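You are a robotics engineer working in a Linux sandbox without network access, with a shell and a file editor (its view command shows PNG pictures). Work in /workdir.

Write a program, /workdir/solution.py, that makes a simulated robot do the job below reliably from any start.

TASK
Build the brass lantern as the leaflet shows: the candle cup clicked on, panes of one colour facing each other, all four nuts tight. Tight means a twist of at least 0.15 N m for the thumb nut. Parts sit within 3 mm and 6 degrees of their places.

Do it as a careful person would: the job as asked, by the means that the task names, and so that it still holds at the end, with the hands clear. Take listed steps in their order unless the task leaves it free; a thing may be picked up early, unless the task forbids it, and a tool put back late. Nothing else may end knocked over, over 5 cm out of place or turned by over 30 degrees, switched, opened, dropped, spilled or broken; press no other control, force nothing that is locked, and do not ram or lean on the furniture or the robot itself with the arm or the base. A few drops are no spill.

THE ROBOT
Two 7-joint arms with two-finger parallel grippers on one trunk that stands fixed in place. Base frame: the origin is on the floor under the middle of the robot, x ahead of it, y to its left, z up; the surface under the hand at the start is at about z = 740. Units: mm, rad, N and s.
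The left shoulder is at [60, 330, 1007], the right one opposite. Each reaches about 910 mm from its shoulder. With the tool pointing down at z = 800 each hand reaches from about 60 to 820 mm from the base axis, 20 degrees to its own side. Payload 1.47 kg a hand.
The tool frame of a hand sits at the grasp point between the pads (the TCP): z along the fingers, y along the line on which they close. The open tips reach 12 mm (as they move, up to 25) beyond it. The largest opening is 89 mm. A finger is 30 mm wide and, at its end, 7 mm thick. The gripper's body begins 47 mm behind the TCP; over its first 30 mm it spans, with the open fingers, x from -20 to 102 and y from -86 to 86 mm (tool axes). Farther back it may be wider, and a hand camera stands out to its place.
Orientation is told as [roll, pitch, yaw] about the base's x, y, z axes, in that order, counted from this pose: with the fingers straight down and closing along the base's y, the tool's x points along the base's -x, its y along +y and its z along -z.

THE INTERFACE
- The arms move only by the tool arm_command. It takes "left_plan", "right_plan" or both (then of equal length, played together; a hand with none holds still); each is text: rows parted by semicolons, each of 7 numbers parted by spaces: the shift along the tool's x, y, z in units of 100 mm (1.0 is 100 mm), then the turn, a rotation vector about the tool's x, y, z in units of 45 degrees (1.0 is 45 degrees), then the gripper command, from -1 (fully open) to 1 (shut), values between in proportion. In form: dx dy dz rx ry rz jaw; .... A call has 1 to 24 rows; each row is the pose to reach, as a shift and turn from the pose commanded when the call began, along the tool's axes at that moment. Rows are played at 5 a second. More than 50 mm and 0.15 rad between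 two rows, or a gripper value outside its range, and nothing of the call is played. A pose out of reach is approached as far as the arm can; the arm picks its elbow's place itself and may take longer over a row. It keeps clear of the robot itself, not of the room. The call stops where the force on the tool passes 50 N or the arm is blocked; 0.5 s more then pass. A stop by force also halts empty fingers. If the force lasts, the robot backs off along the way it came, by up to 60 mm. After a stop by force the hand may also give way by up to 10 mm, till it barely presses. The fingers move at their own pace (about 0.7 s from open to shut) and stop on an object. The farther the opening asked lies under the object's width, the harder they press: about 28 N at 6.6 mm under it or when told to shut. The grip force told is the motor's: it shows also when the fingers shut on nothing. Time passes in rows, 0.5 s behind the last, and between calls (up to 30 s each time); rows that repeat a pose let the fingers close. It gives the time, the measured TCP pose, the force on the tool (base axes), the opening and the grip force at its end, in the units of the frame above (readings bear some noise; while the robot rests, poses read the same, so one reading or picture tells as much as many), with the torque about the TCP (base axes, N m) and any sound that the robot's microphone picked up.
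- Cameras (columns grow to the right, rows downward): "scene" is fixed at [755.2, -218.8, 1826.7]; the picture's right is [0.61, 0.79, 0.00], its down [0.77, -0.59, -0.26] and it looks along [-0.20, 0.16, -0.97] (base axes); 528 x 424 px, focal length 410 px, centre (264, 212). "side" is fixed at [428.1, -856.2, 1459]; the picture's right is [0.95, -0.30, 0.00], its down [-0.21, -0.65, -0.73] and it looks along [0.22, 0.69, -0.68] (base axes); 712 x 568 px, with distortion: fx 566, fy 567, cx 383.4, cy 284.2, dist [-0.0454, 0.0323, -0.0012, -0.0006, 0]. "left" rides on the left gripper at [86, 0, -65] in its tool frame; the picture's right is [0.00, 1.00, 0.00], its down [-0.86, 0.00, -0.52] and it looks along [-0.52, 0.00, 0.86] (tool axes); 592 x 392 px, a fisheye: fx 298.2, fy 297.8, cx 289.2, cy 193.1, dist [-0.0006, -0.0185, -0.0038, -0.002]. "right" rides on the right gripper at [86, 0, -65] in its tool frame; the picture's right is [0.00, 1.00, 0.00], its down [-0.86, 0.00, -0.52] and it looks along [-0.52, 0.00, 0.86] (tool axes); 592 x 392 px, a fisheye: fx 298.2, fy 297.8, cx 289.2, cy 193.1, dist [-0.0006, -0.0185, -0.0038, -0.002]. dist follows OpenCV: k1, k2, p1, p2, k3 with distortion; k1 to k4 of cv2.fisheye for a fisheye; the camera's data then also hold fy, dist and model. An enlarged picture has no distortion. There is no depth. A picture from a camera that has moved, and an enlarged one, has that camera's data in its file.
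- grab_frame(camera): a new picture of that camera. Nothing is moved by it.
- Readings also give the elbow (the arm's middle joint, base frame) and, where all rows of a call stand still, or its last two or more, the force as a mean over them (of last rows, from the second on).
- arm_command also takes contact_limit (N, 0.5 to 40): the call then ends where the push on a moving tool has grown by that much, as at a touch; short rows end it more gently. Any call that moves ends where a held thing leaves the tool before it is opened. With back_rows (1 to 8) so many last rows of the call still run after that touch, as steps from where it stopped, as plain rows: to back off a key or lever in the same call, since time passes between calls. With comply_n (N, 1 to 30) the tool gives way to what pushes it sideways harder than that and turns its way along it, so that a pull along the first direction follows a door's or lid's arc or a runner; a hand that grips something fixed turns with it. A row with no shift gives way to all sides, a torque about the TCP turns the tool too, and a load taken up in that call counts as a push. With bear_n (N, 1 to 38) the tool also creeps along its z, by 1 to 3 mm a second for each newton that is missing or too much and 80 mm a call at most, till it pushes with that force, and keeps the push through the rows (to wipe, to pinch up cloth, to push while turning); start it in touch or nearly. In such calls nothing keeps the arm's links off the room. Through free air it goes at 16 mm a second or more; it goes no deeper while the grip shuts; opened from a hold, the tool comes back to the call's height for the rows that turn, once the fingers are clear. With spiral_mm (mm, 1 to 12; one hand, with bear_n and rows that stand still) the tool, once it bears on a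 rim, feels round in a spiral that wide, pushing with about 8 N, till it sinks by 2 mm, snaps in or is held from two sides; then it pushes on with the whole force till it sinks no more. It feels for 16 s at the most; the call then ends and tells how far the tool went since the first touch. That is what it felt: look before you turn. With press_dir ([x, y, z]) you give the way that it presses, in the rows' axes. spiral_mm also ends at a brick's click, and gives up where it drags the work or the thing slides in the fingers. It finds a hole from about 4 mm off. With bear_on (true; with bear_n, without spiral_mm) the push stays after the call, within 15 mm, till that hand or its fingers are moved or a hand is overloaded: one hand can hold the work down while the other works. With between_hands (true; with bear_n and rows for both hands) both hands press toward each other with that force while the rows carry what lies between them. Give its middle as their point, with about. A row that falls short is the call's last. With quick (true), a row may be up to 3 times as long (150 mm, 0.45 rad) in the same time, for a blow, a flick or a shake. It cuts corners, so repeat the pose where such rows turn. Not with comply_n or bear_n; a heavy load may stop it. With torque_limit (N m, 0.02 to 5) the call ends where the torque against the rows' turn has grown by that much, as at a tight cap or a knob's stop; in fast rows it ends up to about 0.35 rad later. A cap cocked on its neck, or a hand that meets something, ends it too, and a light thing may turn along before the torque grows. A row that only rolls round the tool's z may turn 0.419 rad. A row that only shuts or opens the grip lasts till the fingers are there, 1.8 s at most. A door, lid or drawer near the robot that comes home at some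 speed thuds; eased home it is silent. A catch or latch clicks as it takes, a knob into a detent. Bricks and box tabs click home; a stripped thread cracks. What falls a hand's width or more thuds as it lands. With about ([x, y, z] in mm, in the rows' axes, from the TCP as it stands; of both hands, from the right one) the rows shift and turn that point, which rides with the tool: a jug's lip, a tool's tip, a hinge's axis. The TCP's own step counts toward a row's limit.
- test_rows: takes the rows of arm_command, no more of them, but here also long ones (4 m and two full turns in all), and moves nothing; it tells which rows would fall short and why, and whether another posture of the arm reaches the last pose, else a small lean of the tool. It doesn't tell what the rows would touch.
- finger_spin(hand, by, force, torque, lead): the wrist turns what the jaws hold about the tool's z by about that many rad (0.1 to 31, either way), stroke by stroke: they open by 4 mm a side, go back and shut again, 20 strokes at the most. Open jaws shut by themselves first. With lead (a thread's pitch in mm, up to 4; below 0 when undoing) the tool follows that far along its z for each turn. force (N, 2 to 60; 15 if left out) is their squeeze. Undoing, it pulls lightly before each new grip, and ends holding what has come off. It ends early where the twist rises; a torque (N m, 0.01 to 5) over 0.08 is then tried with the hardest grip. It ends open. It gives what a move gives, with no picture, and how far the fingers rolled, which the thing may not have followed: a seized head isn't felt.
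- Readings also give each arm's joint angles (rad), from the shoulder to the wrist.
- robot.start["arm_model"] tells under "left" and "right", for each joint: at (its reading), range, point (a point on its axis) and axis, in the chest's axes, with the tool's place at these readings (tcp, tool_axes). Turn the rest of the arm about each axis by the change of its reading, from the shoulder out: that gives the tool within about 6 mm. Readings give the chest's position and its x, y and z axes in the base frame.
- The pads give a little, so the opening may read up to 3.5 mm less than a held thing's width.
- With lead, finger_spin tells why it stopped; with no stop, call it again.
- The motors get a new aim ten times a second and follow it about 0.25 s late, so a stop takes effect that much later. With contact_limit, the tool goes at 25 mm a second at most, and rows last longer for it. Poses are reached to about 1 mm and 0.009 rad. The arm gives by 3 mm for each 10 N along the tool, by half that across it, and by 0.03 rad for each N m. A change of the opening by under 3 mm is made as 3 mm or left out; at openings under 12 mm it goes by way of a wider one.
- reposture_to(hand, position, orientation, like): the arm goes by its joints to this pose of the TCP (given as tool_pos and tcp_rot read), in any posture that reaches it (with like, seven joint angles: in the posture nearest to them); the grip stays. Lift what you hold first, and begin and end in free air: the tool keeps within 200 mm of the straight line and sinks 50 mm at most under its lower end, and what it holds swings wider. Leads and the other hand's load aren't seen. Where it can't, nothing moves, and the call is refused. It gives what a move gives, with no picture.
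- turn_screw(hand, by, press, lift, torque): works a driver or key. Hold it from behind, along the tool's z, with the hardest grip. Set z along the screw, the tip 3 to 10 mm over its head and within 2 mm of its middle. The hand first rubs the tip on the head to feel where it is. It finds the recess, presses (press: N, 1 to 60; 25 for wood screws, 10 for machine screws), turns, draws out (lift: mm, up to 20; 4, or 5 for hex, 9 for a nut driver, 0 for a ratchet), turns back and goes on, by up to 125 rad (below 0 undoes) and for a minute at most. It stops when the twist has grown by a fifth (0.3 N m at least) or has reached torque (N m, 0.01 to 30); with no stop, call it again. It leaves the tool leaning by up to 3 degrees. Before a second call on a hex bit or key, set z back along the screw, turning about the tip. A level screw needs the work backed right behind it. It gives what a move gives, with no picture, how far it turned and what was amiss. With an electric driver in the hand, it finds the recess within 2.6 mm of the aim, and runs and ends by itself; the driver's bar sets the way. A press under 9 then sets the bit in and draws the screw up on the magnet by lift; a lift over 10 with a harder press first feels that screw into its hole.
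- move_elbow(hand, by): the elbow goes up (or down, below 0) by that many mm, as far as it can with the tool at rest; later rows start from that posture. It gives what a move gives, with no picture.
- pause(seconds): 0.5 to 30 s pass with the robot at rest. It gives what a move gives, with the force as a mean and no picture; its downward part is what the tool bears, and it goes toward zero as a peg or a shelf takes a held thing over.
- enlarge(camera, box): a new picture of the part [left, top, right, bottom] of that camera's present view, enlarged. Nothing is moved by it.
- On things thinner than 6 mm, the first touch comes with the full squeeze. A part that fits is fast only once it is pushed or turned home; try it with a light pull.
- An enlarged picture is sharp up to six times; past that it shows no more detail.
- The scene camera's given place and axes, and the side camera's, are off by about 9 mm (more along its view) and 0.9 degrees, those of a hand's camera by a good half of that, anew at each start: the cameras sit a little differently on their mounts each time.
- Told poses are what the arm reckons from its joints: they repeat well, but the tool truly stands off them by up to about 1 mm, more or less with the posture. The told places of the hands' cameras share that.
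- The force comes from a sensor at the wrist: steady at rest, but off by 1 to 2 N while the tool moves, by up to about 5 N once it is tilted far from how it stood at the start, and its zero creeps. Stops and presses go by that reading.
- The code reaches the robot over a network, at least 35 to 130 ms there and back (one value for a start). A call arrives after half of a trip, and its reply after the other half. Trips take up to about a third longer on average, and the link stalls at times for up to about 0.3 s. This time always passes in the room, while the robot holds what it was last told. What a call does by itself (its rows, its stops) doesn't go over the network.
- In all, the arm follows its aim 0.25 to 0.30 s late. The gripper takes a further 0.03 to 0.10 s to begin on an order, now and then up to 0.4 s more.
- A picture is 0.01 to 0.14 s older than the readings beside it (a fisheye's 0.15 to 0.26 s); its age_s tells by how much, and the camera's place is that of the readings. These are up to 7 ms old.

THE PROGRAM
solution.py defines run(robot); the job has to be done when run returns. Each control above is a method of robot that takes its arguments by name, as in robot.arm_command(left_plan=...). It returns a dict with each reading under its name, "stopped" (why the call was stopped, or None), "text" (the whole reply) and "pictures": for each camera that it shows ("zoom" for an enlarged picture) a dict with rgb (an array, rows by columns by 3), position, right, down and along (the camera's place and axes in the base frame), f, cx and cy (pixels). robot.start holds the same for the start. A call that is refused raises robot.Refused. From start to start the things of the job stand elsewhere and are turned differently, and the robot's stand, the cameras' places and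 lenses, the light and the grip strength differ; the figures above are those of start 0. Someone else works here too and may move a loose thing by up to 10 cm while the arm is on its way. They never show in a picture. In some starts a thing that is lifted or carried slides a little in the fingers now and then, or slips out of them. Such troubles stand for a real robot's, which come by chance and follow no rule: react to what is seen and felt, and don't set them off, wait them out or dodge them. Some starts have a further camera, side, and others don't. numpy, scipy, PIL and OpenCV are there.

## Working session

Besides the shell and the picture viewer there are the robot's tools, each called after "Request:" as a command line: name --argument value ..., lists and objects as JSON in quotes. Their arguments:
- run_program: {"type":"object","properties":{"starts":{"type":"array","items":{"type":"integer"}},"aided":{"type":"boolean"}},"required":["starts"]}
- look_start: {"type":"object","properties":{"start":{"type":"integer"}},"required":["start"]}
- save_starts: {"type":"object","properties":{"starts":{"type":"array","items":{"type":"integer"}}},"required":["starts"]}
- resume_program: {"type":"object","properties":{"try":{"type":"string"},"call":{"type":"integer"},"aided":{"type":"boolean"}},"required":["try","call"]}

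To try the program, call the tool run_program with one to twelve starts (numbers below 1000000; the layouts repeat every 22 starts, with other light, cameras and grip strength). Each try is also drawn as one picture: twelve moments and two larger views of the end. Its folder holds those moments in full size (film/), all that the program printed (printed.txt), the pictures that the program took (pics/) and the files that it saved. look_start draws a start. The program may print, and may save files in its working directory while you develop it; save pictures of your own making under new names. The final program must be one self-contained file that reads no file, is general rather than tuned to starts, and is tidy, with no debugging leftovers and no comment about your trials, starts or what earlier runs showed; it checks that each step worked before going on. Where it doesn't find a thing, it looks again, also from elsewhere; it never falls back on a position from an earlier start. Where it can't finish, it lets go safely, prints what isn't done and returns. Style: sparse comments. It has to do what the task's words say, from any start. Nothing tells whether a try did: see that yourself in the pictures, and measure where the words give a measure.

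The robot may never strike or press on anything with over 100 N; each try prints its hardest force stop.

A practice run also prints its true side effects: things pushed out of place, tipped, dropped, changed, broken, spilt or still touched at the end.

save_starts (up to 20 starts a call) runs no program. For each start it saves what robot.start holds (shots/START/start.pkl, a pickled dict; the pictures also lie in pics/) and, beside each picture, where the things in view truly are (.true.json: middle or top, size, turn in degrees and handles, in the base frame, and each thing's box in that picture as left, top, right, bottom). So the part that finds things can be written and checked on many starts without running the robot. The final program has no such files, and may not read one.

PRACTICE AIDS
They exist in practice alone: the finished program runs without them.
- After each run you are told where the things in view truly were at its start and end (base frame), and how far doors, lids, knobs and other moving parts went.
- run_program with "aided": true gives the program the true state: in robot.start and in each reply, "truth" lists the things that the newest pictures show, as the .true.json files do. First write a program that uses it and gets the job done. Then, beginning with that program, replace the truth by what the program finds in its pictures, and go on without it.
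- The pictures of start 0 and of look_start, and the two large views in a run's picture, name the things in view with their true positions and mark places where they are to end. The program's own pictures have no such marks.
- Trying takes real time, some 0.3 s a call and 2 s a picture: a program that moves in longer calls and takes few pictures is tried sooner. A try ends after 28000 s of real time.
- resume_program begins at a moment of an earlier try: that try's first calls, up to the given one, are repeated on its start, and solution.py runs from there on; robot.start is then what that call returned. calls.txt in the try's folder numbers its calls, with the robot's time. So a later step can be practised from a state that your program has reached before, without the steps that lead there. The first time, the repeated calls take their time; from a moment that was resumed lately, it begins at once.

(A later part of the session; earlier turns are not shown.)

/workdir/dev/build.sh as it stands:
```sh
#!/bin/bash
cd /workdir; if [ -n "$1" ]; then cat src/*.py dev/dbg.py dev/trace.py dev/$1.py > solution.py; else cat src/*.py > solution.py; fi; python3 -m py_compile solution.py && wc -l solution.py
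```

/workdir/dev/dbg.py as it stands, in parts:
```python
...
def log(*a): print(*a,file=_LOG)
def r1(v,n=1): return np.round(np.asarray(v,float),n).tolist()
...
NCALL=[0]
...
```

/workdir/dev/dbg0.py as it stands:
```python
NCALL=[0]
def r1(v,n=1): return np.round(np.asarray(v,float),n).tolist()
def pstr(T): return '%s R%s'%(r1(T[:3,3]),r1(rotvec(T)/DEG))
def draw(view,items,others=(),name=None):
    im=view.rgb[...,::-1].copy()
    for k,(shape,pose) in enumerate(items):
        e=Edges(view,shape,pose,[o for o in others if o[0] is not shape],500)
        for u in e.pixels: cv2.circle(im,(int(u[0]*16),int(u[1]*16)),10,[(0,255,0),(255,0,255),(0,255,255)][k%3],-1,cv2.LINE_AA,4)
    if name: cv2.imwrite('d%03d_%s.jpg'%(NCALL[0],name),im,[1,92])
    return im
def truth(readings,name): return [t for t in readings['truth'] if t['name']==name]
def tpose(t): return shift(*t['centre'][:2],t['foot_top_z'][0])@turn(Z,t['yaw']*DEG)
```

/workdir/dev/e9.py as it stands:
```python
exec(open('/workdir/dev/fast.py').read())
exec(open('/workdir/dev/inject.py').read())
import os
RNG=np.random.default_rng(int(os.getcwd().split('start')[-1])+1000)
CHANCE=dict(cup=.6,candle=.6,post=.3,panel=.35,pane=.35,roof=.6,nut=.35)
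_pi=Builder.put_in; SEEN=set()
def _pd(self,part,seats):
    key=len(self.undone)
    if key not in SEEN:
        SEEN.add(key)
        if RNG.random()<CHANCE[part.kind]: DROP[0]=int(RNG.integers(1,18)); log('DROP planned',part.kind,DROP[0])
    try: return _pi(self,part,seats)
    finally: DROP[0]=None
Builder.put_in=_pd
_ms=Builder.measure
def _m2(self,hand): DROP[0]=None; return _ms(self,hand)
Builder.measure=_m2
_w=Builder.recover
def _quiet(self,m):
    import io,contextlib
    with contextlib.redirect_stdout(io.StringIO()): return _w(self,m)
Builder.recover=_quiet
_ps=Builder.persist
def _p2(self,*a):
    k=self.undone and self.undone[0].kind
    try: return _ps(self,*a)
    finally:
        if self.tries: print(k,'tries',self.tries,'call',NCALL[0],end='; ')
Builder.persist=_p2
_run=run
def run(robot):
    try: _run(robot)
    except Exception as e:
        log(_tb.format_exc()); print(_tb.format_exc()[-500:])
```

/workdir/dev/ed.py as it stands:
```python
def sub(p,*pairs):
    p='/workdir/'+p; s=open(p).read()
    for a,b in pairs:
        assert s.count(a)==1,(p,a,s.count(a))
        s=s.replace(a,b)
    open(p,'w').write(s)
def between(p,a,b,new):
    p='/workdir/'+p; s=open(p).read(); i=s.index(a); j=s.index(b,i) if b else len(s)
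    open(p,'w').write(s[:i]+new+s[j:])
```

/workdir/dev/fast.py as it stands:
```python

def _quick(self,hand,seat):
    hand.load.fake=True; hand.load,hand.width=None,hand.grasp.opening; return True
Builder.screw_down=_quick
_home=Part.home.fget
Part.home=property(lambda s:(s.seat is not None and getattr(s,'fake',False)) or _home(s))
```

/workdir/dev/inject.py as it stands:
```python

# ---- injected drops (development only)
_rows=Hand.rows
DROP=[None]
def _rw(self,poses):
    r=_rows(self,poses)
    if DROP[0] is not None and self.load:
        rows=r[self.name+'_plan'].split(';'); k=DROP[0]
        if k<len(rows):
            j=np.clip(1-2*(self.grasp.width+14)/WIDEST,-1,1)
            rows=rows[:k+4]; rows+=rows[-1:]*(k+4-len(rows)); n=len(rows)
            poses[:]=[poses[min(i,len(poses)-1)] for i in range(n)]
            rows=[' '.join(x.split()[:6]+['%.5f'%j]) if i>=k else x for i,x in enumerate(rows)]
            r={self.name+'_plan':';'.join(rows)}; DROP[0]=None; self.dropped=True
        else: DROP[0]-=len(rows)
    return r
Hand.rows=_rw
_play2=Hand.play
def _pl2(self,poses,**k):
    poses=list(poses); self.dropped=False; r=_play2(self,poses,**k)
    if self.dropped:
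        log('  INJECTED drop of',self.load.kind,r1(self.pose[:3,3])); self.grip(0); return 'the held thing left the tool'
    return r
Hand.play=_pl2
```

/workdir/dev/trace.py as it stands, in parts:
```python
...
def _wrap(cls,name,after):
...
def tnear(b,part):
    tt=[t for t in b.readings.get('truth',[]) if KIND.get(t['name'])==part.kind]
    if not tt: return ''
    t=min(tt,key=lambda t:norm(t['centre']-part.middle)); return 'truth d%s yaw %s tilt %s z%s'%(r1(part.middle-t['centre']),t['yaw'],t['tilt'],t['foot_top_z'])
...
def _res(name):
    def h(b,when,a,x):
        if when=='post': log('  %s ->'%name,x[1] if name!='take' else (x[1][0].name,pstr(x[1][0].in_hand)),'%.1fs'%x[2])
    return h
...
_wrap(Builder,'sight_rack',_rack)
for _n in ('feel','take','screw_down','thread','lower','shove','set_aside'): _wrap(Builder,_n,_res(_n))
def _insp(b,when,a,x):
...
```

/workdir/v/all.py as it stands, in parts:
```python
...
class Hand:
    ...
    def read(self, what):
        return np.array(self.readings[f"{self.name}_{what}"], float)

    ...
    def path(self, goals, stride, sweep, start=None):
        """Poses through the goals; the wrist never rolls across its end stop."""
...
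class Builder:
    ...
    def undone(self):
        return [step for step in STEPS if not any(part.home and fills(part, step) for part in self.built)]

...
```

```bash
cd /workdir; cat src/f_find.py; cat src/d_fit.py
```

```text
# ---------------------------------------------------------------- finding things

# How each kind can rest: (tilt, the turn about the vertical after which it looks the same), in degrees.
RESTS = {
    "foot": [(0, 90)], "lantern": [(0, 360)], "roof": [(0, 90)],
    "cup": [(0, 0), (180, 0), (90, 360)], "candle": [(0, 0), (90, 360)], "post": [(0, 90), (90, 180)],
    "panel": [(0, 180), (90, 180)], "pane": [(0, 180), (90, 180)], "nut": [(0, 0), (90, 360), (143.6, 360)],
}
ROUND, SHEETS, TRAYS = ("cup", "candle", "nut"), ("panel", "pane"), ("board", "rack")
WORK_AREA = np.array([(440, -720), (900, 580)], float)


class Part:
    """A loose part is propped if it leans on others. One in the lantern has a seat, in the foot's frame,
    and stands by rise over it; the cup and the nuts are home only once they are fast."""

    def __init__(self, kind, colour, pose=np.eye(4), shape=None):
        self.kind, self.colour, self.pose, self.shape = kind, colour, pose, shape or SHAPES[kind]
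        self.score, self.propped, self.seat, self.rise, self.fast = 0.0, False, None, 0.0, False

    def at(self, pose):
        return Part(self.kind, self.colour, pose, self.shape)

    @property
    def middle(self):
        return apply(self.pose, self.shape.middle)

    @property
    def corners(self):
        return apply(self.pose, self.shape.corners)

    @property
    def home(self):
        return self.seat is not None and self.rise == 0 and (self.fast or self.kind not in ("cup", "nut"))

    @property
    def flipped(self):
        return self.pose @ frame(self.shape.middle) @ turn(X, np.pi) @ frame(-self.shape.middle)

    @property
    def gripped(self):
        """The pose once the fingers have shut: a sheet that leans in its slot straightens."""
        leans = self.kind in SHEETS and self.pose[2, 2] > 0.985 and not self.propped
        return upright(self.pose, 7) if leans else self.pose

    @property
    def twins(self):
        """The poses that describe the part equally well; sheets and posts have no top end of their own."""
        return [T for T in (self.pose, self.flipped) if T[2, 2] > -0.5] if self.kind in (*SHEETS, "post") else [self.pose]

    def distance(self, points):
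        return self.shape.distance(apply(inv(self.pose), points))

    def tint(self, views, others):
        """The share of the part's rim that has its colour in the views."""
        shares = []
        for view in views:
            points = Edges(view, self.shape, self.pose, [(part.shape, part.pose) for part in others]).points
            if len(points) > 5:
                rgb = lookup(view.image(0), view.project(points + 2.5 * unit(self.middle - points)))
                shares += list(colours(rgb, view.table)[self.colour])
        return np.mean(shares or [0])

    def fit(self, views, others, spread, pivot=None):
        """A fit to the views; spread is along and about the pivot's axes, upright ones if none is given."""
        if pivot is None:
            pivot = frame(self.middle) @ turn(Z, heading(self.pose[:3, 0]))
        spread = np.array(spread, float)
        if self.kind in ROUND:
            spread[3:][abs(self.pose[:3, 2] @ pivot[:3, :3]) > 0.9] = 0
        hiding = [(part.shape, part.pose) for part in others if part is not self]
        return Fit(self.shape, self.pose, views, hiding, spread, pivot)


def resting(part, tilt, yaw):
    """The pose that has the part's middle over the origin and its lowest point at height 0."""
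    T = turn(Z, yaw * DEG) @ turn(X, tilt * DEG) @ shift(*-part.shape.middle)
    return shift(z=-apply(T, part.shape.corners)[:, 2].min()) @ T


def rests(part):
    if part.kind in TRAYS:
        return [resting(part, 0, yaw) for yaw in range(-20, 21, 2)]
    step = min(400 / part.shape.radius, 24)
    return [resting(part, tilt, yaw) for tilt, period in RESTS[part.kind] for yaw in np.arange(0, period or 1, step)]


def table_colour(views):
    grid = np.mgrid[500:820:8, -600:500:8, TABLE:TABLE + 1].reshape(3, -1).T
    pixels = [view.project(grid) for view in views]
    seen = np.vstack([lookup(view.image(0), p[view.inside(p)]) for view, p in zip(views, pixels)])
    seen = seen[np.argsort((seen[:, 0] + 8) / (seen[:, 1] + 8))]
    return np.median(seen[len(seen) // 20:len(seen) // 3], 0)


def colours(rgb, table):
    """Which pixels have which colour, judged against the table's own."""
    r, g, b = np.moveaxis(np.log((rgb + 8) / (table + 8)), -1, 0)
    warm, red = r - b, r - g
    return {
        "brass": (warm > 1.08) & (red < 0.27 + 0.22 * warm) & (red > 0.12 + 0.17 * warm),
        "orange": (warm > 0.8) & (red > 0.3 + 0.21 * warm) & (r > -0.05),
        "dark": (warm > 0.5) & (red > 0.2 + 0.27 * warm) & (r < -0.1),
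        "white": (warm > 0.25) & (warm < 0.68) & (red < 0.08 + 0.5 * warm) & (r > 0.1),
        "blue": (warm < 0.55) & (red > 0.09 + 0.5 * warm),
        "wood": (warm > 0.68) & (warm < 1.08) & (red < 0.2 + 0.3 * warm),
        "table": (abs(warm) < 0.17) & (abs(red - 0.5 * warm) < 0.07),
    }


class Survey:
    """For each point of a grid over the table, the share of the views that show each colour there."""
    STEP, RISE = 3, 6

    def __init__(self, views, area):
        self.views = views
        (x0, y0), (x1, y1) = area
        self.grid = np.moveaxis(np.mgrid[x0:x1:self.STEP, y0:y1:self.STEP], 0, -1)
        self.layers, self.labels = {}, []
        for view in views:
            masks = colours(view.image(0), view.table)
            self.names = list(masks)
            label = np.select(list(masks.values()), range(2, len(masks) + 2), 1).astype(np.uint8)
            label[~view.inside(np.moveaxis(np.indices(label.shape)[::-1], 0, -1))] = 0
            label[view.silhouette(*view.fingers[0])] = 0
            self.labels.append(label)

    def level(self, z):
        return max(round((z - TABLE - 2) / self.RISE), 0)

    def share(self, colour, level):
        if level not in self.layers:
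            points = np.dstack([self.grid, np.full(self.grid.shape[:2], TABLE + 2 + level * self.RISE)])
            seen = np.array([cv2.remap(label, view.project(points).astype(np.float32), None, cv2.INTER_NEAREST)
                             for view, label in zip(self.views, self.labels)])
            count = np.float32(0.7) + (seen > 0).sum(0, np.float32)
            self.layers[level] = {name: (seen == i + 2).sum(0, np.float32) / count for i, name in enumerate(self.names)}
        return self.layers[level][colour]

    def covered(self, parts, margin):
        """The cells of the grid that lie under or near the parts."""
        mask = np.zeros(self.grid.shape[:2], np.uint8)
        for part in parts:
            mask |= self.cells(part.corners)
        return cv2.distanceTransform(1 - mask, cv2.DIST_L2, 5) <= margin / self.STEP

    def table_outline(self):
        """The corners of the table, as far as the views show it."""
        top = cv2.morphologyEx((self.share("table", 0) > 0.5).astype(np.uint8), cv2.MORPH_OPEN, np.ones((5, 5), np.uint8))
        return cv2.convexHull(self.grid[top > 0].astype(np.float32))[:, 0]

    def cells(self, outline):
        mask = np.zeros(self.grid.shape[:2], np.uint8)
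        cells = np.round((outline[:, :2] - self.grid[0, 0]) / self.STEP).astype(np.int32)
        return cv2.fillConvexPoly(mask, cv2.convexHull(cells[:, ::-1].copy()), 1)

    def table_top(self, outline, parts):
        """Places on the table, and how far each is from its edge and from things that are no part of the job."""
        top = (self.share("table", 0) > 0.3) | self.covered(parts, 30)
        top = cv2.morphologyEx(top.astype(np.uint8), cv2.MORPH_CLOSE, np.ones((9, 9), np.uint8))
        margins = cv2.distanceTransform(np.pad(top * self.cells(outline), 1), cv2.DIST_L2, 5)[1:-1:2, 1:-1:2] * self.STEP
        places = self.grid[::2, ::2][margins > 0]
        return np.c_[places, np.full(len(places), TABLE)], margins[margins > 0]

    def match(self, shape, shares, pose):
        """How well the colour fills the part's outline, and stops there, at each place of the grid."""
        points = apply(pose, shape.points[np.linspace(0, len(shape.points) - 1, 61).astype(int)])
        outward = points - apply(pose, shape.middle)
        total = 0
        for weight, probes in ((1, points - 2.5 * unit(outward)), (-0.7, points + 7 * unit(outward * [1, 1, 0]))):
            for probe in probes:
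                cells = -np.round(probe[:2] / self.STEP).astype(int)
                total = total + weight * np.roll(shares(self.level(probe[2])), cells, (0, 1))
        return total / len(points)

    def find(self, sample, count, known, outline):
        """Sightings of parts like the sample that are not among the known ones, till so many are sure."""
        poses = [shift(z=TABLE if sample.kind in TRAYS else TABLE + 5) @ pose for pose in rests(sample)]
        free = ~self.covered([part for part in known if part.colour == sample.colour], 5)
        shares = lru_cache(lambda level: self.share(sample.colour, level) * free)
        matches = np.array([self.match(sample.shape, shares, pose) for pose in poses])
        best = matches.max(0) * free * self.cells(outline) * np.interp(self.grid[..., 0], (810, 920), (1, 0.4))
        found = []
        for _ in range(count + 12):
            cell = np.unravel_index(best.argmax(), best.shape)
            if best[cell] < 0.06 or sum(part.score > 0.38 + 0.5 * best[cell] for part in found) >= count:
                break
            near = norm(self.grid - self.grid[cell], axis=2)
            scores, places = matches[:, near < 10], self.grid[near < 10]
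            guesses = [sample.at(shift(*places[scores[i].argmax()]) @ poses[i])
                       for i in np.argsort(-scores.max(1))[:None if sample.kind in ROUND else 4]]
            part = self.confirm(guesses, known + found)
            if part:
                part.score += 0.5 * best[cell]
                found.append(part)
                best[self.covered([part], 6)] = 0
            best[near < 18] = 0
        return sorted(found, key=lambda part: -part.score)

    def unexplained(self, colour, known):
        """The shares of a colour at all levels, leaving out what the known parts show or hide."""
        rest = copy(self)
        rest.layers, rest.labels = {}, [label.copy() for label in self.labels]
        for (view, label), part in product(zip(self.views, rest.labels), known):
            if part.kind not in TRAYS:
                label[view.silhouette(part.shape, part.pose) & ((label != self.names.index(colour) + 2) | (part.colour == colour))] = 0
        return np.dstack([rest.share(colour, level) for level in range(self.level(TABLE + 230))])

    def tumbled(self, sample, hints, known, outline):
        """Parts like the sample in any pose, as when one leans on others; hints are parts found at rest."""
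        volume, spacing = self.unexplained(sample.colour, known), np.array([self.STEP, self.STEP, self.RISE])
        origin, shape = np.r_[self.grid[0, 0], TABLE + 2], sample.shape
        points = shape.points[np.linspace(0, len(shape.points) - 1, 61).astype(int)] - shape.middle
        probes = np.vstack([points - 2.5 * unit(points), points + 7 * unit(points)])

        def match(places, turns):
            at = places[:, None] + probes @ turns.transpose(0, 2, 1)
            shares = map_coordinates(volume, np.moveaxis((at - origin) / spacing, -1, 0), order=1, mode="nearest")
            return shares @ np.repeat((1, -0.7), 61) / 61 - 0.03 * np.maximum(TABLE - 1 - at[:, :61, 2].min(1), 0)

        peaks = gaussian_filter(np.maximum(volume - 0.4, 0), shape.radius / 4 / spacing) * self.cells(outline)[..., None]
        guesses = [hint.pose for hint in hints]
        for _ in range(4):
            place = origin + spacing * np.unravel_index(peaks.argmax(), peaks.shape)
            peaks[norm(self.grid - place[:2], axis=2) < shape.radius + 10] = 0
            if len(self.showing(place)) > 2:
                guesses += [T @ shift(*-shape.middle) for T in swarm(match, place, shape.radius)]
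        found, lean = [], min(250 / shape.radius, 8)
        for guess in map(sample.at, guesses):
            views = self.showing(guess.middle)
            fit = guess.fit(views, known, (3, 3, 3, lean, lean, lean), guess.pose @ frame(shape.middle))
            part = sample.at(fit.search(2.5, 600).refine((2.5, 1.5, 1)).pose)
            part.score = fit.score + 0.5 * match(part.middle[None], part.pose[None, :3, :3])[0] - 0.06
            part.score, part.propped = part.score - 0.03 * max(sunk(part, known) - 2.5, 0), True
            if fit.score > 0.25 and len(views) > 2:
                found.append(part)
        return found

    def showing(self, point, within=np.inf):
        """The nearest views that have the point in them."""
        views = [view for view in self.views if view.inside(view.project(point), 15) and norm(view.eye - point) < within]
        return sorted(views, key=lambda view: norm(view.eye - point))[:5]

    def confirm(self, guesses, known):
        guesses = [guess for guess in guesses if not any(overlap(guess, part) for part in known)]
        if not guesses:
            return None
        part = likeliest(guesses, self.showing(guesses[0].middle), known, (2.5, 1.5, 1))
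        return part if part.score > 0.2 else None


def swarm(match, place, radius, groups=8, size=300):
    """Well matching poses near a place; the groups narrow down apart, so that look-alike poses survive."""
    turns = Rotation.from_quat(RANDOM.normal(size=(groups * size, 4)))
    places = place + RANDOM.normal(size=(groups * size, 3)) * radius / 5
    for width in np.geomspace(radius / 6, 0.6, 14):
        order = np.argsort(-match(places, turns.as_matrix()).reshape(groups, size))
        parents = np.repeat(order[:, :size // 30] + size * np.arange(groups)[:, None], 30)
        noise = RANDOM.normal(size=(len(parents), 6)) * width
        noise[::30] = 0
        places, turns = places[parents] + noise[:, :3], Rotation.from_rotvec(noise[:, 3:] * 2 / radius) * turns[parents]
    return [frame(p, R) for p, R in zip(places[::size], turns.as_matrix()[::size])]


def ground(points, known):
    """The height of the table, or of the board or rack on it, under each point."""
    level = np.array(points) * [1, 1, 0] + [0, 0, TABLE + 4]
    height = np.full(len(level), TABLE)
    for tray in known:
        if tray.kind in TRAYS:
            size = tray.shape.corners.max(0)[:2]
            height[(abs(apply(inv(tray.pose), level)[:, :2]) < size).all(1)] = BOARD
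    return height


def sunk(part, known):
    return (ground(part.corners, known) - part.corners[:, 2]).max() if part.kind not in TRAYS else 0


def likeliest(guesses, views, known, reaches):
    """Sets each guess on the ground and fits it; one that lies across an edge may lean."""
    fits = []
    for guess in guesses:
        heights = ground(guess.corners, known) if guess.kind not in TRAYS else np.array([TABLE])
        across = np.ptp(heights) > 0
        if not across or abs(sunk(guess, known)) > 2.5:
            guess.pose = shift(z=heights.mean() - guess.corners[:, 2].min()) @ guess.pose
        lean = 220 / guess.shape.radius if across else 2.5 if guess.kind in SHEETS else 1
        turned = min(200 / guess.shape.radius, 8)
        fits.append(guess.fit(views, known, (3, 3, 3 if across else 1, lean, lean, turned)).search(reaches[0], 400))
    parts = []
    for fit in sorted(fits, key=lambda fit: -fit.score)[:4]:
        part = guesses[0].at(fit.refine(reaches).pose)
        if part.kind in TRAYS:
            part.pose = shift(*part.pose[:2, 3], TABLE) @ turn(Z, heading(part.pose[:3, 0]))
        free = not any(overlap(part, other) for other in known)
        part.score = free * (fit.score - 0.03 * max(abs(sunk(part, known)) - 2.5, 0))
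        parts.append(part)
    return max(parts, key=lambda part: part.score)


def overlap(a, b):
    if b.kind == "board" and a.kind in ("nut", "cup"):
        return norm(apply(inv(b.pose), a.middle)[:2] - RING) < 16
    if norm(a.middle - b.middle) > a.shape.radius + b.shape.radius or (a.kind in TRAYS) != (b.kind in TRAYS):
        return False
    points = a.middle + 0.7 * (apply(a.pose, a.shape.points[::5]) - a.middle)
    return (b.distance(points) < (-1 if b.kind == "foot" else 1)).mean() > 0.15


STOCK = {("board", "wood"): 1, ("rack", "wood"): 1, ("foot", "brass"): 1, ("roof", "brass"): 1, ("post", "dark"): 4,
         ("candle", "white"): 1, ("pane", "blue"): 2, ("pane", "orange"): 2, ("panel", "brass"): 4,
         ("cup", "brass"): 1, ("nut", "brass"): 4}
LOOKALIKES = ("cup", "nut")


# ---------------------------------------------------------------- pictures

LENS_TILT = 31.2 * DEG
LENS = frame((86, 0, -65), np.array([[0, 1, 0], [-np.cos(LENS_TILT), 0, -np.sin(LENS_TILT)],
                                     [-np.sin(LENS_TILT), 0, np.cos(LENS_TILT)]]).T)


def told_pose(picture):
    return rigid(frame(picture["position"], np.array([picture["right"], picture["down"], picture["along"]]).T))


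class View:
    """A hand camera's picture; lens is the camera's told pose on the tool, mount its true one relative to that."""

    def __init__(self, picture, lens, mount, opening=89.0, table=None):
        self.rgb = np.ascontiguousarray(picture["rgb"])
        self.focal = np.array([picture["f"], picture.get("fy", picture["f"])])
        self.centre = np.array([picture["cx"], picture["cy"]]) - 0.5
        self.dist = picture["dist"] if picture.get("model") == "fisheye" else None
        self.told = told_pose(picture)
        self.tool, self.pose = self.told @ inv(lens), self.told @ mount
        self.table, self.fingers = table, [(finger_shape(round(opening)), self.tool)]
        self.maps = {}

    @property
    def eye(self):
        return self.pose[:3, 3]

    def bend(self, angle):
        return 1 + angle ** 2 * np.polyval(self.dist[::-1], angle ** 2)

    def project(self, points):
        v = (points - self.eye) @ self.pose[:3, :3]
        if self.dist is None:
            return v[..., :2] / np.maximum(v[..., 2:], 1e-3) * self.focal + self.centre
        r = np.hypot(v[..., :1], v[..., 1:2]) + 1e-9
        angle = np.minimum(np.arctan2(r, v[..., 2:]), 1.4)
        return v[..., :2] / r * angle * self.bend(angle) * self.focal + self.centre

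    def rays(self, pixels):
        """Directions in the camera's axes."""
        x = (pixels - self.centre) / self.focal
        if self.dist is None:
            return unit(np.c_[x, np.ones(len(x))])
        angle = r = norm(x, axis=1, keepdims=True)
        for _ in range(10):
            angle = r / self.bend(angle)
        return np.c_[unit(x) * np.sin(angle), np.cos(angle)]

    def inside(self, pixels, margin=3):
        within = ((pixels > margin) & (pixels < np.array(self.rgb.shape[1::-1]) - 1 - margin)).all(-1)
        return within if self.dist is None else within & (norm(pixels - self.centre, axis=-1) < 0.97 * self.focal[0])

    def silhouette(self, shape, pose):
        mask = np.zeros(self.rgb.shape[:2], np.uint8)
        for _, _, corners in shape.solids:
            cv2.fillConvexPoly(mask, cv2.convexHull(self.project(apply(pose, corners)).round().astype(np.int32)), 1)
        return cv2.dilate(mask, np.ones((5, 5), np.uint8)) > 0

    def image(self, level):
        if level not in self.maps:
            self.maps[level] = (cv2.pyrDown(self.image(level - 1)) if level
                                else cv2.GaussianBlur(self.rgb.astype(np.float32), (0, 0), 0.7))
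        return self.maps[level]

    def grain(self, level):
        """Edge direction per pixel, as a doubled angle whose length saturates with contrast."""
        if ("grain", level) not in self.maps:
            gx, gy = (cv2.Sobel(self.image(level), cv2.CV_32F, *d, scale=1 / 8) for d in ((1, 0), (0, 1)))
            xx, xy, yy = (gx * gx).sum(2), (gx * gy).sum(2), (gy * gy).sum(2)
            field = np.dstack([xx - yy, 2 * xy]) / (xx + yy + 60)[..., None]
            self.maps["grain", level] = cv2.GaussianBlur(field, (0, 0), 0.6)
        return self.maps["grain", level]

    def ignoring(self, shape, pose):
        """A copy of the view in which the shape's edges count for nothing."""
        view, pixels = copy(self), Edges(self, shape, pose, most=5000).pixels
        view.maps = {("grain", level): self.grain(level).copy() for level in range(5)}
        for level, pixel in product(range(5), pixels):
            cv2.circle(view.maps["grain", level], (pixel / 2 ** level).round().astype(int), 1 + (level == 0), 0, -1)
        return view


def lookup(image, pixels):
    flat = pixels.astype(np.float32).reshape(len(pixels), -1, 2)
    values = cv2.remap(image, flat, None, cv2.INTER_LINEAR, borderMode=cv2.BORDER_REPLICATE)
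    return values.reshape(pixels.shape[:-1] + image.shape[2:])


class Edges:
    """The edge points of a shape that a view shows, and how they move when the shape does."""

    def __init__(self, view, shape, pose, others=(), most=400):
        self.view = view
        eye = apply(inv(pose), view.eye)
        sight = eye - shape.points
        left, right = (sight * shape.left).sum(1) > 0, (sight * shape.right).sum(1) > 0
        index = np.flatnonzero(np.where(shape.smooth, left ^ right, left | right))
        points = apply(pose, shape.points[index])
        pixels = view.project(points)
        step = view.project(points + 0.1 * shape.tangents[index] @ pose[:3, :3].T) - pixels
        keep = np.flatnonzero(view.inside(pixels))
        length = np.cumsum(norm(step[keep], axis=1))
        if len(keep):
            stride = max(length[-1] / most, np.percentile(np.diff(length, prepend=0), 80))
            keep = keep[np.diff(length // stride, prepend=-1) > 0]
        keep = keep[~shape.hides(eye, shape.points[index[keep]])]
        self.whole = len(keep)
        ray = apply(pose, shape.middle) - view.eye
        for other, where in [*view.fingers, *others]:
            offset = apply(where, other.middle) - view.eye
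            if len(keep) and norm(np.cross(offset, unit(ray))) < other.radius + shape.radius:
                back = inv(where)
                keep = keep[~other.hides(apply(back, view.eye), apply(back, points[keep]))]
        self.index, self.points, self.pixels = index[keep], points[keep], pixels[keep]
        self.along = unit(step[keep])
        self.across = self.along[:, ::-1] * [1, -1]
        self.rate = np.stack([view.project(self.points + 0.1 * a) - self.pixels for a in (X, Y, Z)], 2) / 0.1
        self.scale = np.median(norm(self.rate, axis=(1, 2))) / 2 ** 0.5 if len(keep) else 1.0

    def motion(self, pivot):
        """Pixel shift per step along, and per turn about, the axes of the pivot frame."""
        swing = np.cross((self.points - pivot[:3, 3])[:, None], self.rate)
        return np.concatenate([self.rate @ pivot[:3, :3], swing @ pivot[:3, :3]], 2)

    def level(self, blur):
        return int(np.clip(np.round(np.log2(blur * self.scale)), 0, 4))

    def agreement(self, blur, pixels=None):
        level = self.level(blur)
        field = lookup(self.view.grain(level), (self.pixels[None] if pixels is None else pixels) / 2 ** level)
        nx, ny = self.across.T
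        return field[..., 0] * (nx * nx - ny * ny) + field[..., 1] * (2 * nx * ny)

    def offsets(self, reach):
        """Signed pixel distances to the likeliest edge across each point, and a trust in each."""
        level = self.level(reach / 4)
        size = 2 ** level
        reach = max(reach * self.scale / size, 1.5)
        steps = np.arange(-np.ceil(reach) - 2, np.ceil(reach) + 2.1, 0.5)
        grid = (self.pixels[:, None, None] / size + steps[:, None, None] * self.across[:, None, None]
                + np.array([-1.5, 0, 1.5])[:, None] * self.along[:, None, None])
        profile = lookup(self.view.image(level), grid).mean(2)
        slope = norm(profile[:, 2:] - profile[:, :-2], axis=2)
        before, middle, after = slope[:, :-2], slope[:, 1:-1], slope[:, 2:]
        steps = steps[2:-2]
        trust = middle ** 2 / (middle ** 2 + 36) * ((middle >= before) & (middle > after))
        merit = trust * middle ** 0.25 * np.exp(-(steps / reach) ** 2)
        best = np.arange(len(merit)), merit.argmax(1)
        fine = 0.25 * (after[best] - before[best]) / np.maximum(2 * middle[best] - before[best] - after[best], 1e-6)
        return (steps[best[1]] + np.clip(fine, -0.5, 0.5)) * size, trust[best]


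class Fit:
    """Fits a shape's pose to views. spread: the prior's deviations along and about the pivot's axes."""

    def __init__(self, shape, pose, views, others, spread, pivot=None):
        self.shape, self.views, self.others = shape, views, others
        self.spread = np.array(spread, float) * [1, 1, 1, DEG, DEG, DEG]
        self.pivot = frame(apply(pose, shape.middle)) if pivot is None else pivot
        self.first, self.step = pose, np.zeros(6)
        self.score = 0.0

    @property
    def pose(self):
        return self.pivot @ frame(self.step[:3], rot(self.step[3:])) @ inv(self.pivot) @ self.first

    def edges(self, most):
        found = [Edges(view, self.shape, self.pose, self.others, most) for view in self.views]
        pivot = self.pivot @ shift(*self.step[:3])
        return [(e, e.motion(pivot)) for e in found if len(e.index) > 5]

    def search(self, blur, count=1200):
        """Random search over the prior's range, narrowing round the best few."""
        edges = self.edges(160)
        if not edges:
            return self
        width = np.minimum(2.5 * self.spread, 1e3)
        fine = np.minimum(self.spread, blur * np.r_[1, 1, 1, [1.5 / self.shape.radius] * 3])
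        tries = RANDOM.uniform(-1, 1, (count, 6)) * width - self.step
        tries[0] = 0
        for blur, width in ((blur, fine), (blur / 2, fine / 2), (blur / 3, fine / 4), (blur / 4, fine)):
            score = sum(e.agreement(blur, e.pixels + (m @ tries.T).transpose(2, 0, 1)).sum(1) for e, m in edges)
            score /= sum(len(e.index) for e, _ in edges)
            score -= 0.003 * (((self.step + tries) / (self.spread + 1e-9)) ** 2).sum(1)
            best = tries[np.argsort(-score)[:12]]
            tries = np.vstack([best, np.repeat(best, 24, 0) + RANDOM.normal(size=(288, 6)) * width])
        self.step, self.score = self.step + best[0], score.max()
        return self

    def refine(self, reaches=(1.5, 1.0, 0.6, 0.4)):
        for reach in reaches:
            rows, misses, trusts = [], [], []
            for e, motion in self.edges(500):
                offset, trust = e.offsets(reach)
                noise = 0.4 + 0.25 * reach * e.scale
                rows.append((e.across[:, :, None] * motion).sum(1) * self.spread / noise)
                misses.append(offset / noise)
                trusts.append(trust)
            if not rows:
                self.score = 0.0
                return self
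            rows, misses, trusts = np.vstack(rows), np.concatenate(misses), np.concatenate(trusts)
            now, change = self.step / (self.spread + 1e-12), np.zeros(6)
            for _ in range(6):
                weight = 0.25 * trusts / (1 + (misses - rows @ change) ** 2 / 2) ** 2
                normal = rows.T @ (rows * weight[:, None]) + np.eye(6)
                change = np.linalg.solve(normal, rows.T @ (weight * misses) - now)
            self.step = self.step + change * self.spread
            self.doubt = np.sqrt(np.diag(inv(normal))) * self.spread
        edges = [e for e, _ in self.edges(500)]
        enough = max(sum(len(e.index) for e in edges), 0.4 * sum(e.whole for e in edges), 30)
        self.score = sum(e.agreement(0.3).sum() for e in edges) / enough
        return self
```

```bash
cd /workdir; cat dev/off.py dev/t43.py dev/t41.py; ls runs | tail -40 | tr '\n' ' '
```

```text
import glob,os,time,pickle,sys
src=''.join(open(f).read() for f in sorted(glob.glob('/workdir/src/*.py')))
os.chdir('/workdir/v')
exec(compile(src,'/workdir/v/all.py','exec')); open('/workdir/v/all.py','w').write(src)
exec(open('/workdir/dev/dbg0.py').read())
KIND={'lantern foot':'foot','short candle':'candle','corner post':'post','pierced panel':'panel','orange pane':'pane','blue pane':'pane','domed roof':'roof','candle cup':'cup'}
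def load(run):
    pics,tr=pickle.load(open(f'/workdir/runs/{run}/survey.pkl','rb'))
    T={}
    for t in tr: T[(t['name'],*t['centre'])]=t
    f=f'/workdir/runs/{run}/mount.pkl'
    if not os.path.exists(f):
        m={}
        for h in pics:
            t0=time.time(); m[h]=calibrate([View(p,np.eye(4)) for p in pics[h]]); print(run,h,pstr(m[h]),round(time.time()-t0,1),'s')
        pickle.dump(m,open(f,'wb'))
    m=pickle.load(open(f,'rb'))
    return {h:[View(p,m[h]) for p in pics[h]] for h in pics},list(T.values())
RUNS=[os.path.basename(os.path.dirname(f)) for f in sorted(glob.glob('/workdir/runs/*/survey.pkl'))]
def rect(v,F,ra,rb,res,grid=10):
    A,B=np.meshgrid(np.arange(ra[0],ra[1],res),np.arange(rb[1],rb[0],-res))
    u=v.project(apply(F,np.dstack([A,B,0*A]))).astype(np.float32)
    im=cv2.remap(v.rgb[...,::-1].copy(),u[...,0],u[...,1],cv2.INTER_CUBIC); o=im.copy()
    for x in np.arange(np.ceil(ra[0]/grid)*grid,ra[1],grid):
        c=int(round((x-ra[0])/res)); cv2.line(o,(c,0),(c,9999),(0,255,0))
        if round(x/grid)%2==0:
            for q in(im,o): cv2.putText(q,'%g'%x,(c+1,10),0,.35,(255,255,255))
    for y in np.arange(np.ceil(rb[0]/grid)*grid,rb[1],grid):
        c=int(round((rb[1]-y)/res)); cv2.line(o,(0,c),(9999,c),(0,255,0))
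        if round(y/grid)%2==0:
            for q in(im,o): cv2.putText(q,'%g'%y,(1,c-1),0,.35,(255,255,255))
    return cv2.addWeighted(im,.8,o,.2,0)
def tile(ims,cols,out):
    H=max(i.shape[0] for i in ims);W=max(i.shape[1] for i in ims)
    o=np.zeros((H*((len(ims)+cols-1)//cols),W*cols,3),np.uint8)
    for k,i in enumerate(ims): o[k//cols*H:k//cols*H+i.shape[0],k%cols*W:k%cols*W+i.shape[1]]=i
    cv2.imwrite(out,o)
import json
class Stub: pass
_tr=open('/workdir/dev/trace.py').read(); import pickle as _pk; NCALL=[0]; MISHAP=[]
exec(_tr[_tr.index('def _enc'):])
def state(run,tag): return restore(None,f'{run}/st_{tag}.pkl')
def picfile(run,n):
    fs=[f for f in sorted(glob.glob(f'/workdir/runs/{run}/pics/*.png'),key=lambda f:int(f.split('/')[-1].split('_')[0])) if '/000_' not in f]
    rows=[l.split() for l in open(f'/workdir/runs/{run}/views.txt')]
    return {int(r[0]):(f,r[1],float(r[2])) for r,f in zip(rows[::-1],fs[::-1])}[n]
def pic(run,n,b):
    f,name,opening=picfile(run,n); d=json.load(open(f[:-3]+'json')); d['rgb']=cv2.imread(f)[...,::-1].copy()
    for k in('position','right','down','along','dist'):
        if k in d: d[k]=np.array(d[k])
    hand=b.hands[name=='right']; v=View(d,hand.lens,hand.mount,opening,hand.table); v.n=n
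    return v
def draw2(view,items,size=None,others=()):
    im=view.rgb[...,::-1].copy()
    for k,(shape,pose) in enumerate(items):
        for u in Edges(view,shape,pose,others,500).pixels: cv2.circle(im,(int(u[0]*16),int(u[1]*16)),10,[(0,255,0),(255,0,255)][k%2],-1,cv2.LINE_AA,4)
    return cv2.resize(im,(size,size*im.shape[0]//im.shape[1]),interpolation=cv2.INTER_AREA) if size else im
exec(open('/workdir/dev/off.py').read())
rng=np.random.default_rng(1)
def hands_for(b,part,seats):
    top = b.foot.pose @ tool_pose((*seats[0][:2, 3], OVER_RODS + 2 * part.shape.middle[2] + 10), 0)
    hands = sorted(b.hands, key=lambda hand: -hand.posture(top)[0])
    return hands if hands[1].posture(top)[0] > 15 else hands[:1]
for run in sys.argv[1:]:
  for k in (6,9,11,13):
    try: b=state(run,'fit%d'%k)
    except FileNotFoundError: continue
    for p in b.built: p.fast=True
    b.tries=0; b.search=lambda v:None; part=b.candidates()[0]
    if part.kind not in SHEETS: continue
    step=next(s for s in b.due if s.colour==part.colour); seats=seats_of(step)
    for rep in range(2):
        for _ in range(200):
            pl=np.array([rng.uniform(520,760),rng.uniform(60,420),0]); T=resting(part,90,rng.uniform(0,180))
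            for z in (740,749,763):
                part.pose=shift(*pl[:2],z)@T
                if sunk(part,b.parts)<0.1 and clearance(part.shape,shift(z=0.5)@part.pose,b.besides(part))>1: break
            else: continue
            break
        t0=time.time(); hs=hands_for(b,part,seats)
        w=b.way_aside(part,hs,by=[b.other(h) for h in hs],allowed=by_an_end); t1=time.time()
        s='%s %d %s %s takers %s'%(run[9:],k,part.kind,r1(part.middle,0),''.join(h.name[0] for h in hs))
        if not w:
            w=b.way_aside(part,hs); t2=time.time(); n=len(list(pushes(b.hands,part,b.parts)))
            print(s,'no end grasp %.0fs; other'%(t1-t0),bool(w),'%.0fs pushes'%(t2-t1),n,'%.0fs'%(time.time()-t2),flush=True); continue
        g=w[0]; g.load,g.grasp=part,w[1]; tk=b.other(g)
        ms=meetings(g,tk,b.foot.pose[:2,3]); free=(T for T in ms if b.room(g,T)>25); n=0; o=None
        for T in islice(free,0,120,6):
            n+=1; o=b.offer(g,T,seats)
            if o: break
        if o:
            G=o[0]@o[1].pose
            print(s,g.name[0],pstr(w[1].pose),'try',n,r1(T[:3,3]-b.foot.pose[:3,3],0),'strain %.2f %.2f'%(g.strain(T),tk.strain(G)),pstr(o[1].pose),o[1].opening,'%.0f+%.0fs'%(t1-t0,time.time()-t1),flush=True)
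        else: print(s,g.name[0],pstr(w[1].pose),'NO MEETING',len(ms),n,flush=True)
        g.load=None
import re,glob,sys
for f in sorted(glob.glob('/workdir/runs/%s*/log.txt'%sys.argv[1])):
    L=open(f).read().split('\n'); out=[]; inj=False; step=''
    for i,l in enumerate(L):
        if 'INJECTED' in l: inj=True
        if l.startswith('MISHAP'):
            if 'slipped' in l and not inj:
                prev=[x for x in L[max(0,i-12):i] if x.startswith('  #')]
                k=[re.search(r'-> (\[.*?\])',x)[1] for x in prev if 'left the tool' in x or 'held' in x]
                out.append('%s %s %s'%(l.split()[1],l.split()[5],k[-1:] ))
            inj=False
    p=f.replace('log.txt','printed.txt')
    try: pr=open(p).read().strip().split('\n')[-1][-70:]
    except: pr=''
    print(f.split('/')[3],out,'|',pr)
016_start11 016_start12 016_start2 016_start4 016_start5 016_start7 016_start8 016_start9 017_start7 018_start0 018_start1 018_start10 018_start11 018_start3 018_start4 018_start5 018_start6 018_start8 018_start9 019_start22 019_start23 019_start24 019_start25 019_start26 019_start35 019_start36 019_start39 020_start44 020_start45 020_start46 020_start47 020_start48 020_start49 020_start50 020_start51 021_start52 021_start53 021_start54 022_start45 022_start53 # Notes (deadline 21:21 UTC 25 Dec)
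```

```bash
cd /workdir; (timeout 500 python3 dev/t43.py 020_start46 020_start48 > v/a.txt 2>&1 &  timeout 500 python3 dev/t43.py 020_start47 020_start50 > v/b.txt 2>&1; wait); cut -c1-260 v/a.txt v/b.txt
```

```text
46 6 panel [629.0, 108.0, 764.0] takers lr r [27.8, 29.5, 18.0] R[89.0, 15.7, 15.7] try 1 [36.0, -193.0, 103.0] strain 0.62 0.64 [-13.0, 0.0, 48.6] R[180.0, 0.0, 0.0] 33 1+0s
46 6 panel [569.0, 154.0, 750.0] takers lr l [27.8, -29.5, 18.0] R[20.5, 116.4, 116.4] try 2 [-36.0, 193.0, 143.0] strain 0.62 0.62 [-13.0, 0.0, 48.6] R[0.0, 180.0, 0.0] 33 1+1s
46 9 panel [587.0, 235.0, 764.0] takers rl l [27.8, 29.5, 18.0] R[-20.5, 116.4, -116.4] try 1 [90.0, 159.0, 103.0] strain 0.62 0.62 [-13.0, 0.0, 48.6] R[0.0, 180.0, 0.0] 33 0+0s
46 9 panel [586.0, 118.0, 742.0] takers rl no end grasp 1s; other False 1s pushes 191 1s
46 11 pane [530.0, 250.0, 764.0] takers lr l [29.9, 23.6, 36.0] R[-20.5, 116.4, -116.4] try 1 [89.0, 155.0, 99.0] strain 0.62 0.55 [-16.2, 0.0, 78.3] R[0.0, 170.0, -0.0] 33 0+0s
46 11 pane [535.0, 291.0, 764.0] takers lr l [29.9, 23.6, 36.0] R[-20.5, 116.4, -116.4] try 1 [89.0, 155.0, 99.0] strain 0.62 0.55 [-16.2, 0.0, 78.3] R[0.0, 170.0, -0.0] 33 0+0s
48 6 panel [556.0, 355.0, 742.0] takers rl l [-27.8, 29.5, 18.0] R[89.0, -15.7, -15.7] try 1 [90.0, 159.0, 142.0] strain 0.62 0.62 [13.0, 0.0, 48.6] R[180.0, 0.0, 0.0] 33 0+0s
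48 6 panel [727.0, 376.0, 742.0] takers rl l [-27.8, -29.5, 18.0] R[-89.0, -15.7, 15.7] try 1 [90.0, 159.0, 142.0] strain 0.62 0.62 [13.0, 0.0, 48.6] R[180.0, 0.0, 0.0] 33 0+0s
48 9 panel [586.0, 63.0, 764.0] takers rl l [29.2, 29.5, 18.0] R[-20.5, -116.4, 116.4] try 2 [103.0, 162.0, 156.0] strain 0.62 0.62 [-13.0, 0.0, 48.6] R[0.0, 180.0, 0.0] 33 0+1s
48 9 panel [693.0, 361.0, 742.0] takers rl l [-27.8, -29.5, 18.0] R[-89.0, -15.7, 15.7] try 1 [84.0, 145.0, 104.0] strain 0.37 0.96 [13.0, 0.0, 48.6] R[180.0, 0.0, 0.0] 33 0+0s
48 11 pane [572.0, 290.0, 764.0] takers rl l [29.9, -23.6, 36.0] R[20.5, 116.4, 116.4] try 1 [-36.0, 188.0, 97.0] strain 0.63 0.53 [-4.3, 0.0, 71.8] R[0.0, 160.0, -0.0] 19 0+0s
48 11 pane [751.0, 114.0, 764.0] takers rl l [-29.9, 23.6, 36.0] R[-20.5, -116.4, 116.4] try 2 [-36.0, 188.0, 97.0] strain 0.89 0.53 [4.3, 0.0, 71.8] R[177.3, 0.0, -31.3] 19 0+0s
48 13 pane [735.0, 212.0, 764.0] takers r l [-29.9, 23.6, 36.0] R[-20.5, -116.4, 116.4] try 1 [92.0, 199.0, 98.0] strain 0.37 0.92 [13.0, 0.0, 72.6] R[0.0, 180.0, 0.0] 19 0+0s
48 13 pane [526.0, 302.0, 764.0] takers r l [29.9, -23.6, 36.0] R[20.5, 116.4, 116.4] try 1 [84.0, 188.0, 97.0] strain 0.62 0.65 [-13.0, 0.0, 78.6] R[0.0, 180.0, 0.0] 33 0+0s
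47 6 panel [569.0, 154.0, 764.0] takers lr l [27.8, 29.5, 18.0] R[-20.5, 116.4, -116.4] try 1 [-38.0, 177.0, 104.0] strain 0.38 0.93 [-13.0, 0.0, 48.6] R[0.0, 180.0, 0.0] 33 1+0s
47 6 panel [644.0, 102.0, 742.0] takers lr l [35.2, 30.1, 18.0] R[-31.3, -109.2, 109.2] try 3 [58.0, 214.0, 161.0] strain 0.63 0.67 [-13.0, 0.0, 48.6] R[0.0, 180.0, 0.0] 19 1+2s
47 9 panel [706.0, 281.0, 764.0] takers lr no end grasp 0s; other True 0s pushes 203 1s
47 9 panel [530.0, 250.0, 764.0] takers lr l [27.8, -29.5, 18.0] R[20.5, 116.4, 116.4] try 1 [90.0, 159.0, 102.0] strain 0.62 0.62 [-13.0, 0.0, 48.6] R[0.0, 180.0, 0.0] 33 0+0s
47 11 pane [535.0, 291.0, 764.0] takers lr l [29.9, 23.6, 36.0] R[-20.5, 116.4, -116.4] try 1 [89.0, 155.0, 98.0] strain 0.62 0.62 [-13.0, 0.0, 78.6] R[0.0, 180.0, 0.0] 33 0+0s
47 11 pane [662.0, 154.0, 750.0] takers lr l [-29.9, 23.6, 36.0] R[-20.5, -116.4, 116.4] try 1 [96.0, 188.0, 98.0] strain 0.62 0.74 [9.8, 0.0, 78.3] R[0.0, 170.0, -0.0] 19 0+0s
47 13 pane [642.0, 244.0, 764.0] takers rl l [29.9, 23.6, 36.0] R[-20.5, 116.4, -116.4] try 1 [89.0, 155.0, 98.0] strain 0.62 0.62 [-13.0, 0.0, 78.6] R[0.0, 180.0, 0.0] 33 0+0s
47 13 pane [556.0, 355.0, 764.0] takers rl l [29.9, 23.6, 36.0] R[-20.5, 116.4, -116.4] try 1 [89.0, 155.0, 98.0] strain 0.62 0.62 [-13.0, 0.0, 78.6] R[0.0, 180.0, 0.0] 33 0+0s
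50 6 panel [709.0, 129.0, 742.0] takers lr l [-27.8, -29.5, 18.0] R[20.5, -116.4, -116.4] try 1 [36.0, 193.0, 143.0] strain 0.62 0.62 [13.0, 0.0, 48.6] R[0.0, 180.0, 0.0] 33 0+0s
50 6 panel [751.0, 114.0, 742.0] takers lr l [-27.8, -29.5, 18.0] R[-89.0, -15.7, 15.7] try 2 [24.0, 193.0, 143.0] strain 0.62 0.74 [9.3, 0.0, 48.3] R[179.3, 0.0, 15.7] 33 0+1s
```

```bash
cd /workdir; python3 - <<'E'
import sys; sys.path.insert(0,'dev')
from ed import *
sub('dev/trace.py',("for _n in ('feel','take','screw_down','thread','lower','shove','set_aside'): _wrap(Builder,_n,_res(_n))",
"""for _n in ('feel','take','screw_down','thread','lower','shove','set_aside','close_in'): _wrap(Builder,_n,_res(_n))
def _ho(b,when,a,x):
    log('HANDOVER',when,NCALL[0],a[0].kind,[h.name for h in a[2]],r1(a[0].middle),tnear(b,a[0]))
_wrap(Builder,'hand_over',_ho)
def _sh(b,when,a,x):
    log('SHOVE',when,NCALL[0],a[0].kind,r1(a[0].middle),tnear(b,a[0]))
_wrap(Builder,'shove',_sh)"""))
s=open('dev/e9.py').read()
s=s.replace("CHANCE=dict(cup=.6,candle=.6,post=.3,panel=.35,pane=.35,roof=.6,nut=.35)","CHANCE=dict(cup=0,candle=0,post=0,panel=.5,pane=.5,roof=0,nut=0)").replace("RNG.integers(1,18)","RNG.integers(2,13)")
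s=s.replace("_run=run\n","_ud=Builder.undone.fget\nBuilder.undone=property(lambda s:[x for x in _ud(s) if x.kind not in('roof','nut')])\nBuilder.secure_nuts=lambda s:None\n_run=run\n")
open('dev/e11.py','w').write(s)
E
dev/build.sh e11; cp -r src src_v023
```

```text
2418 solution.py
```

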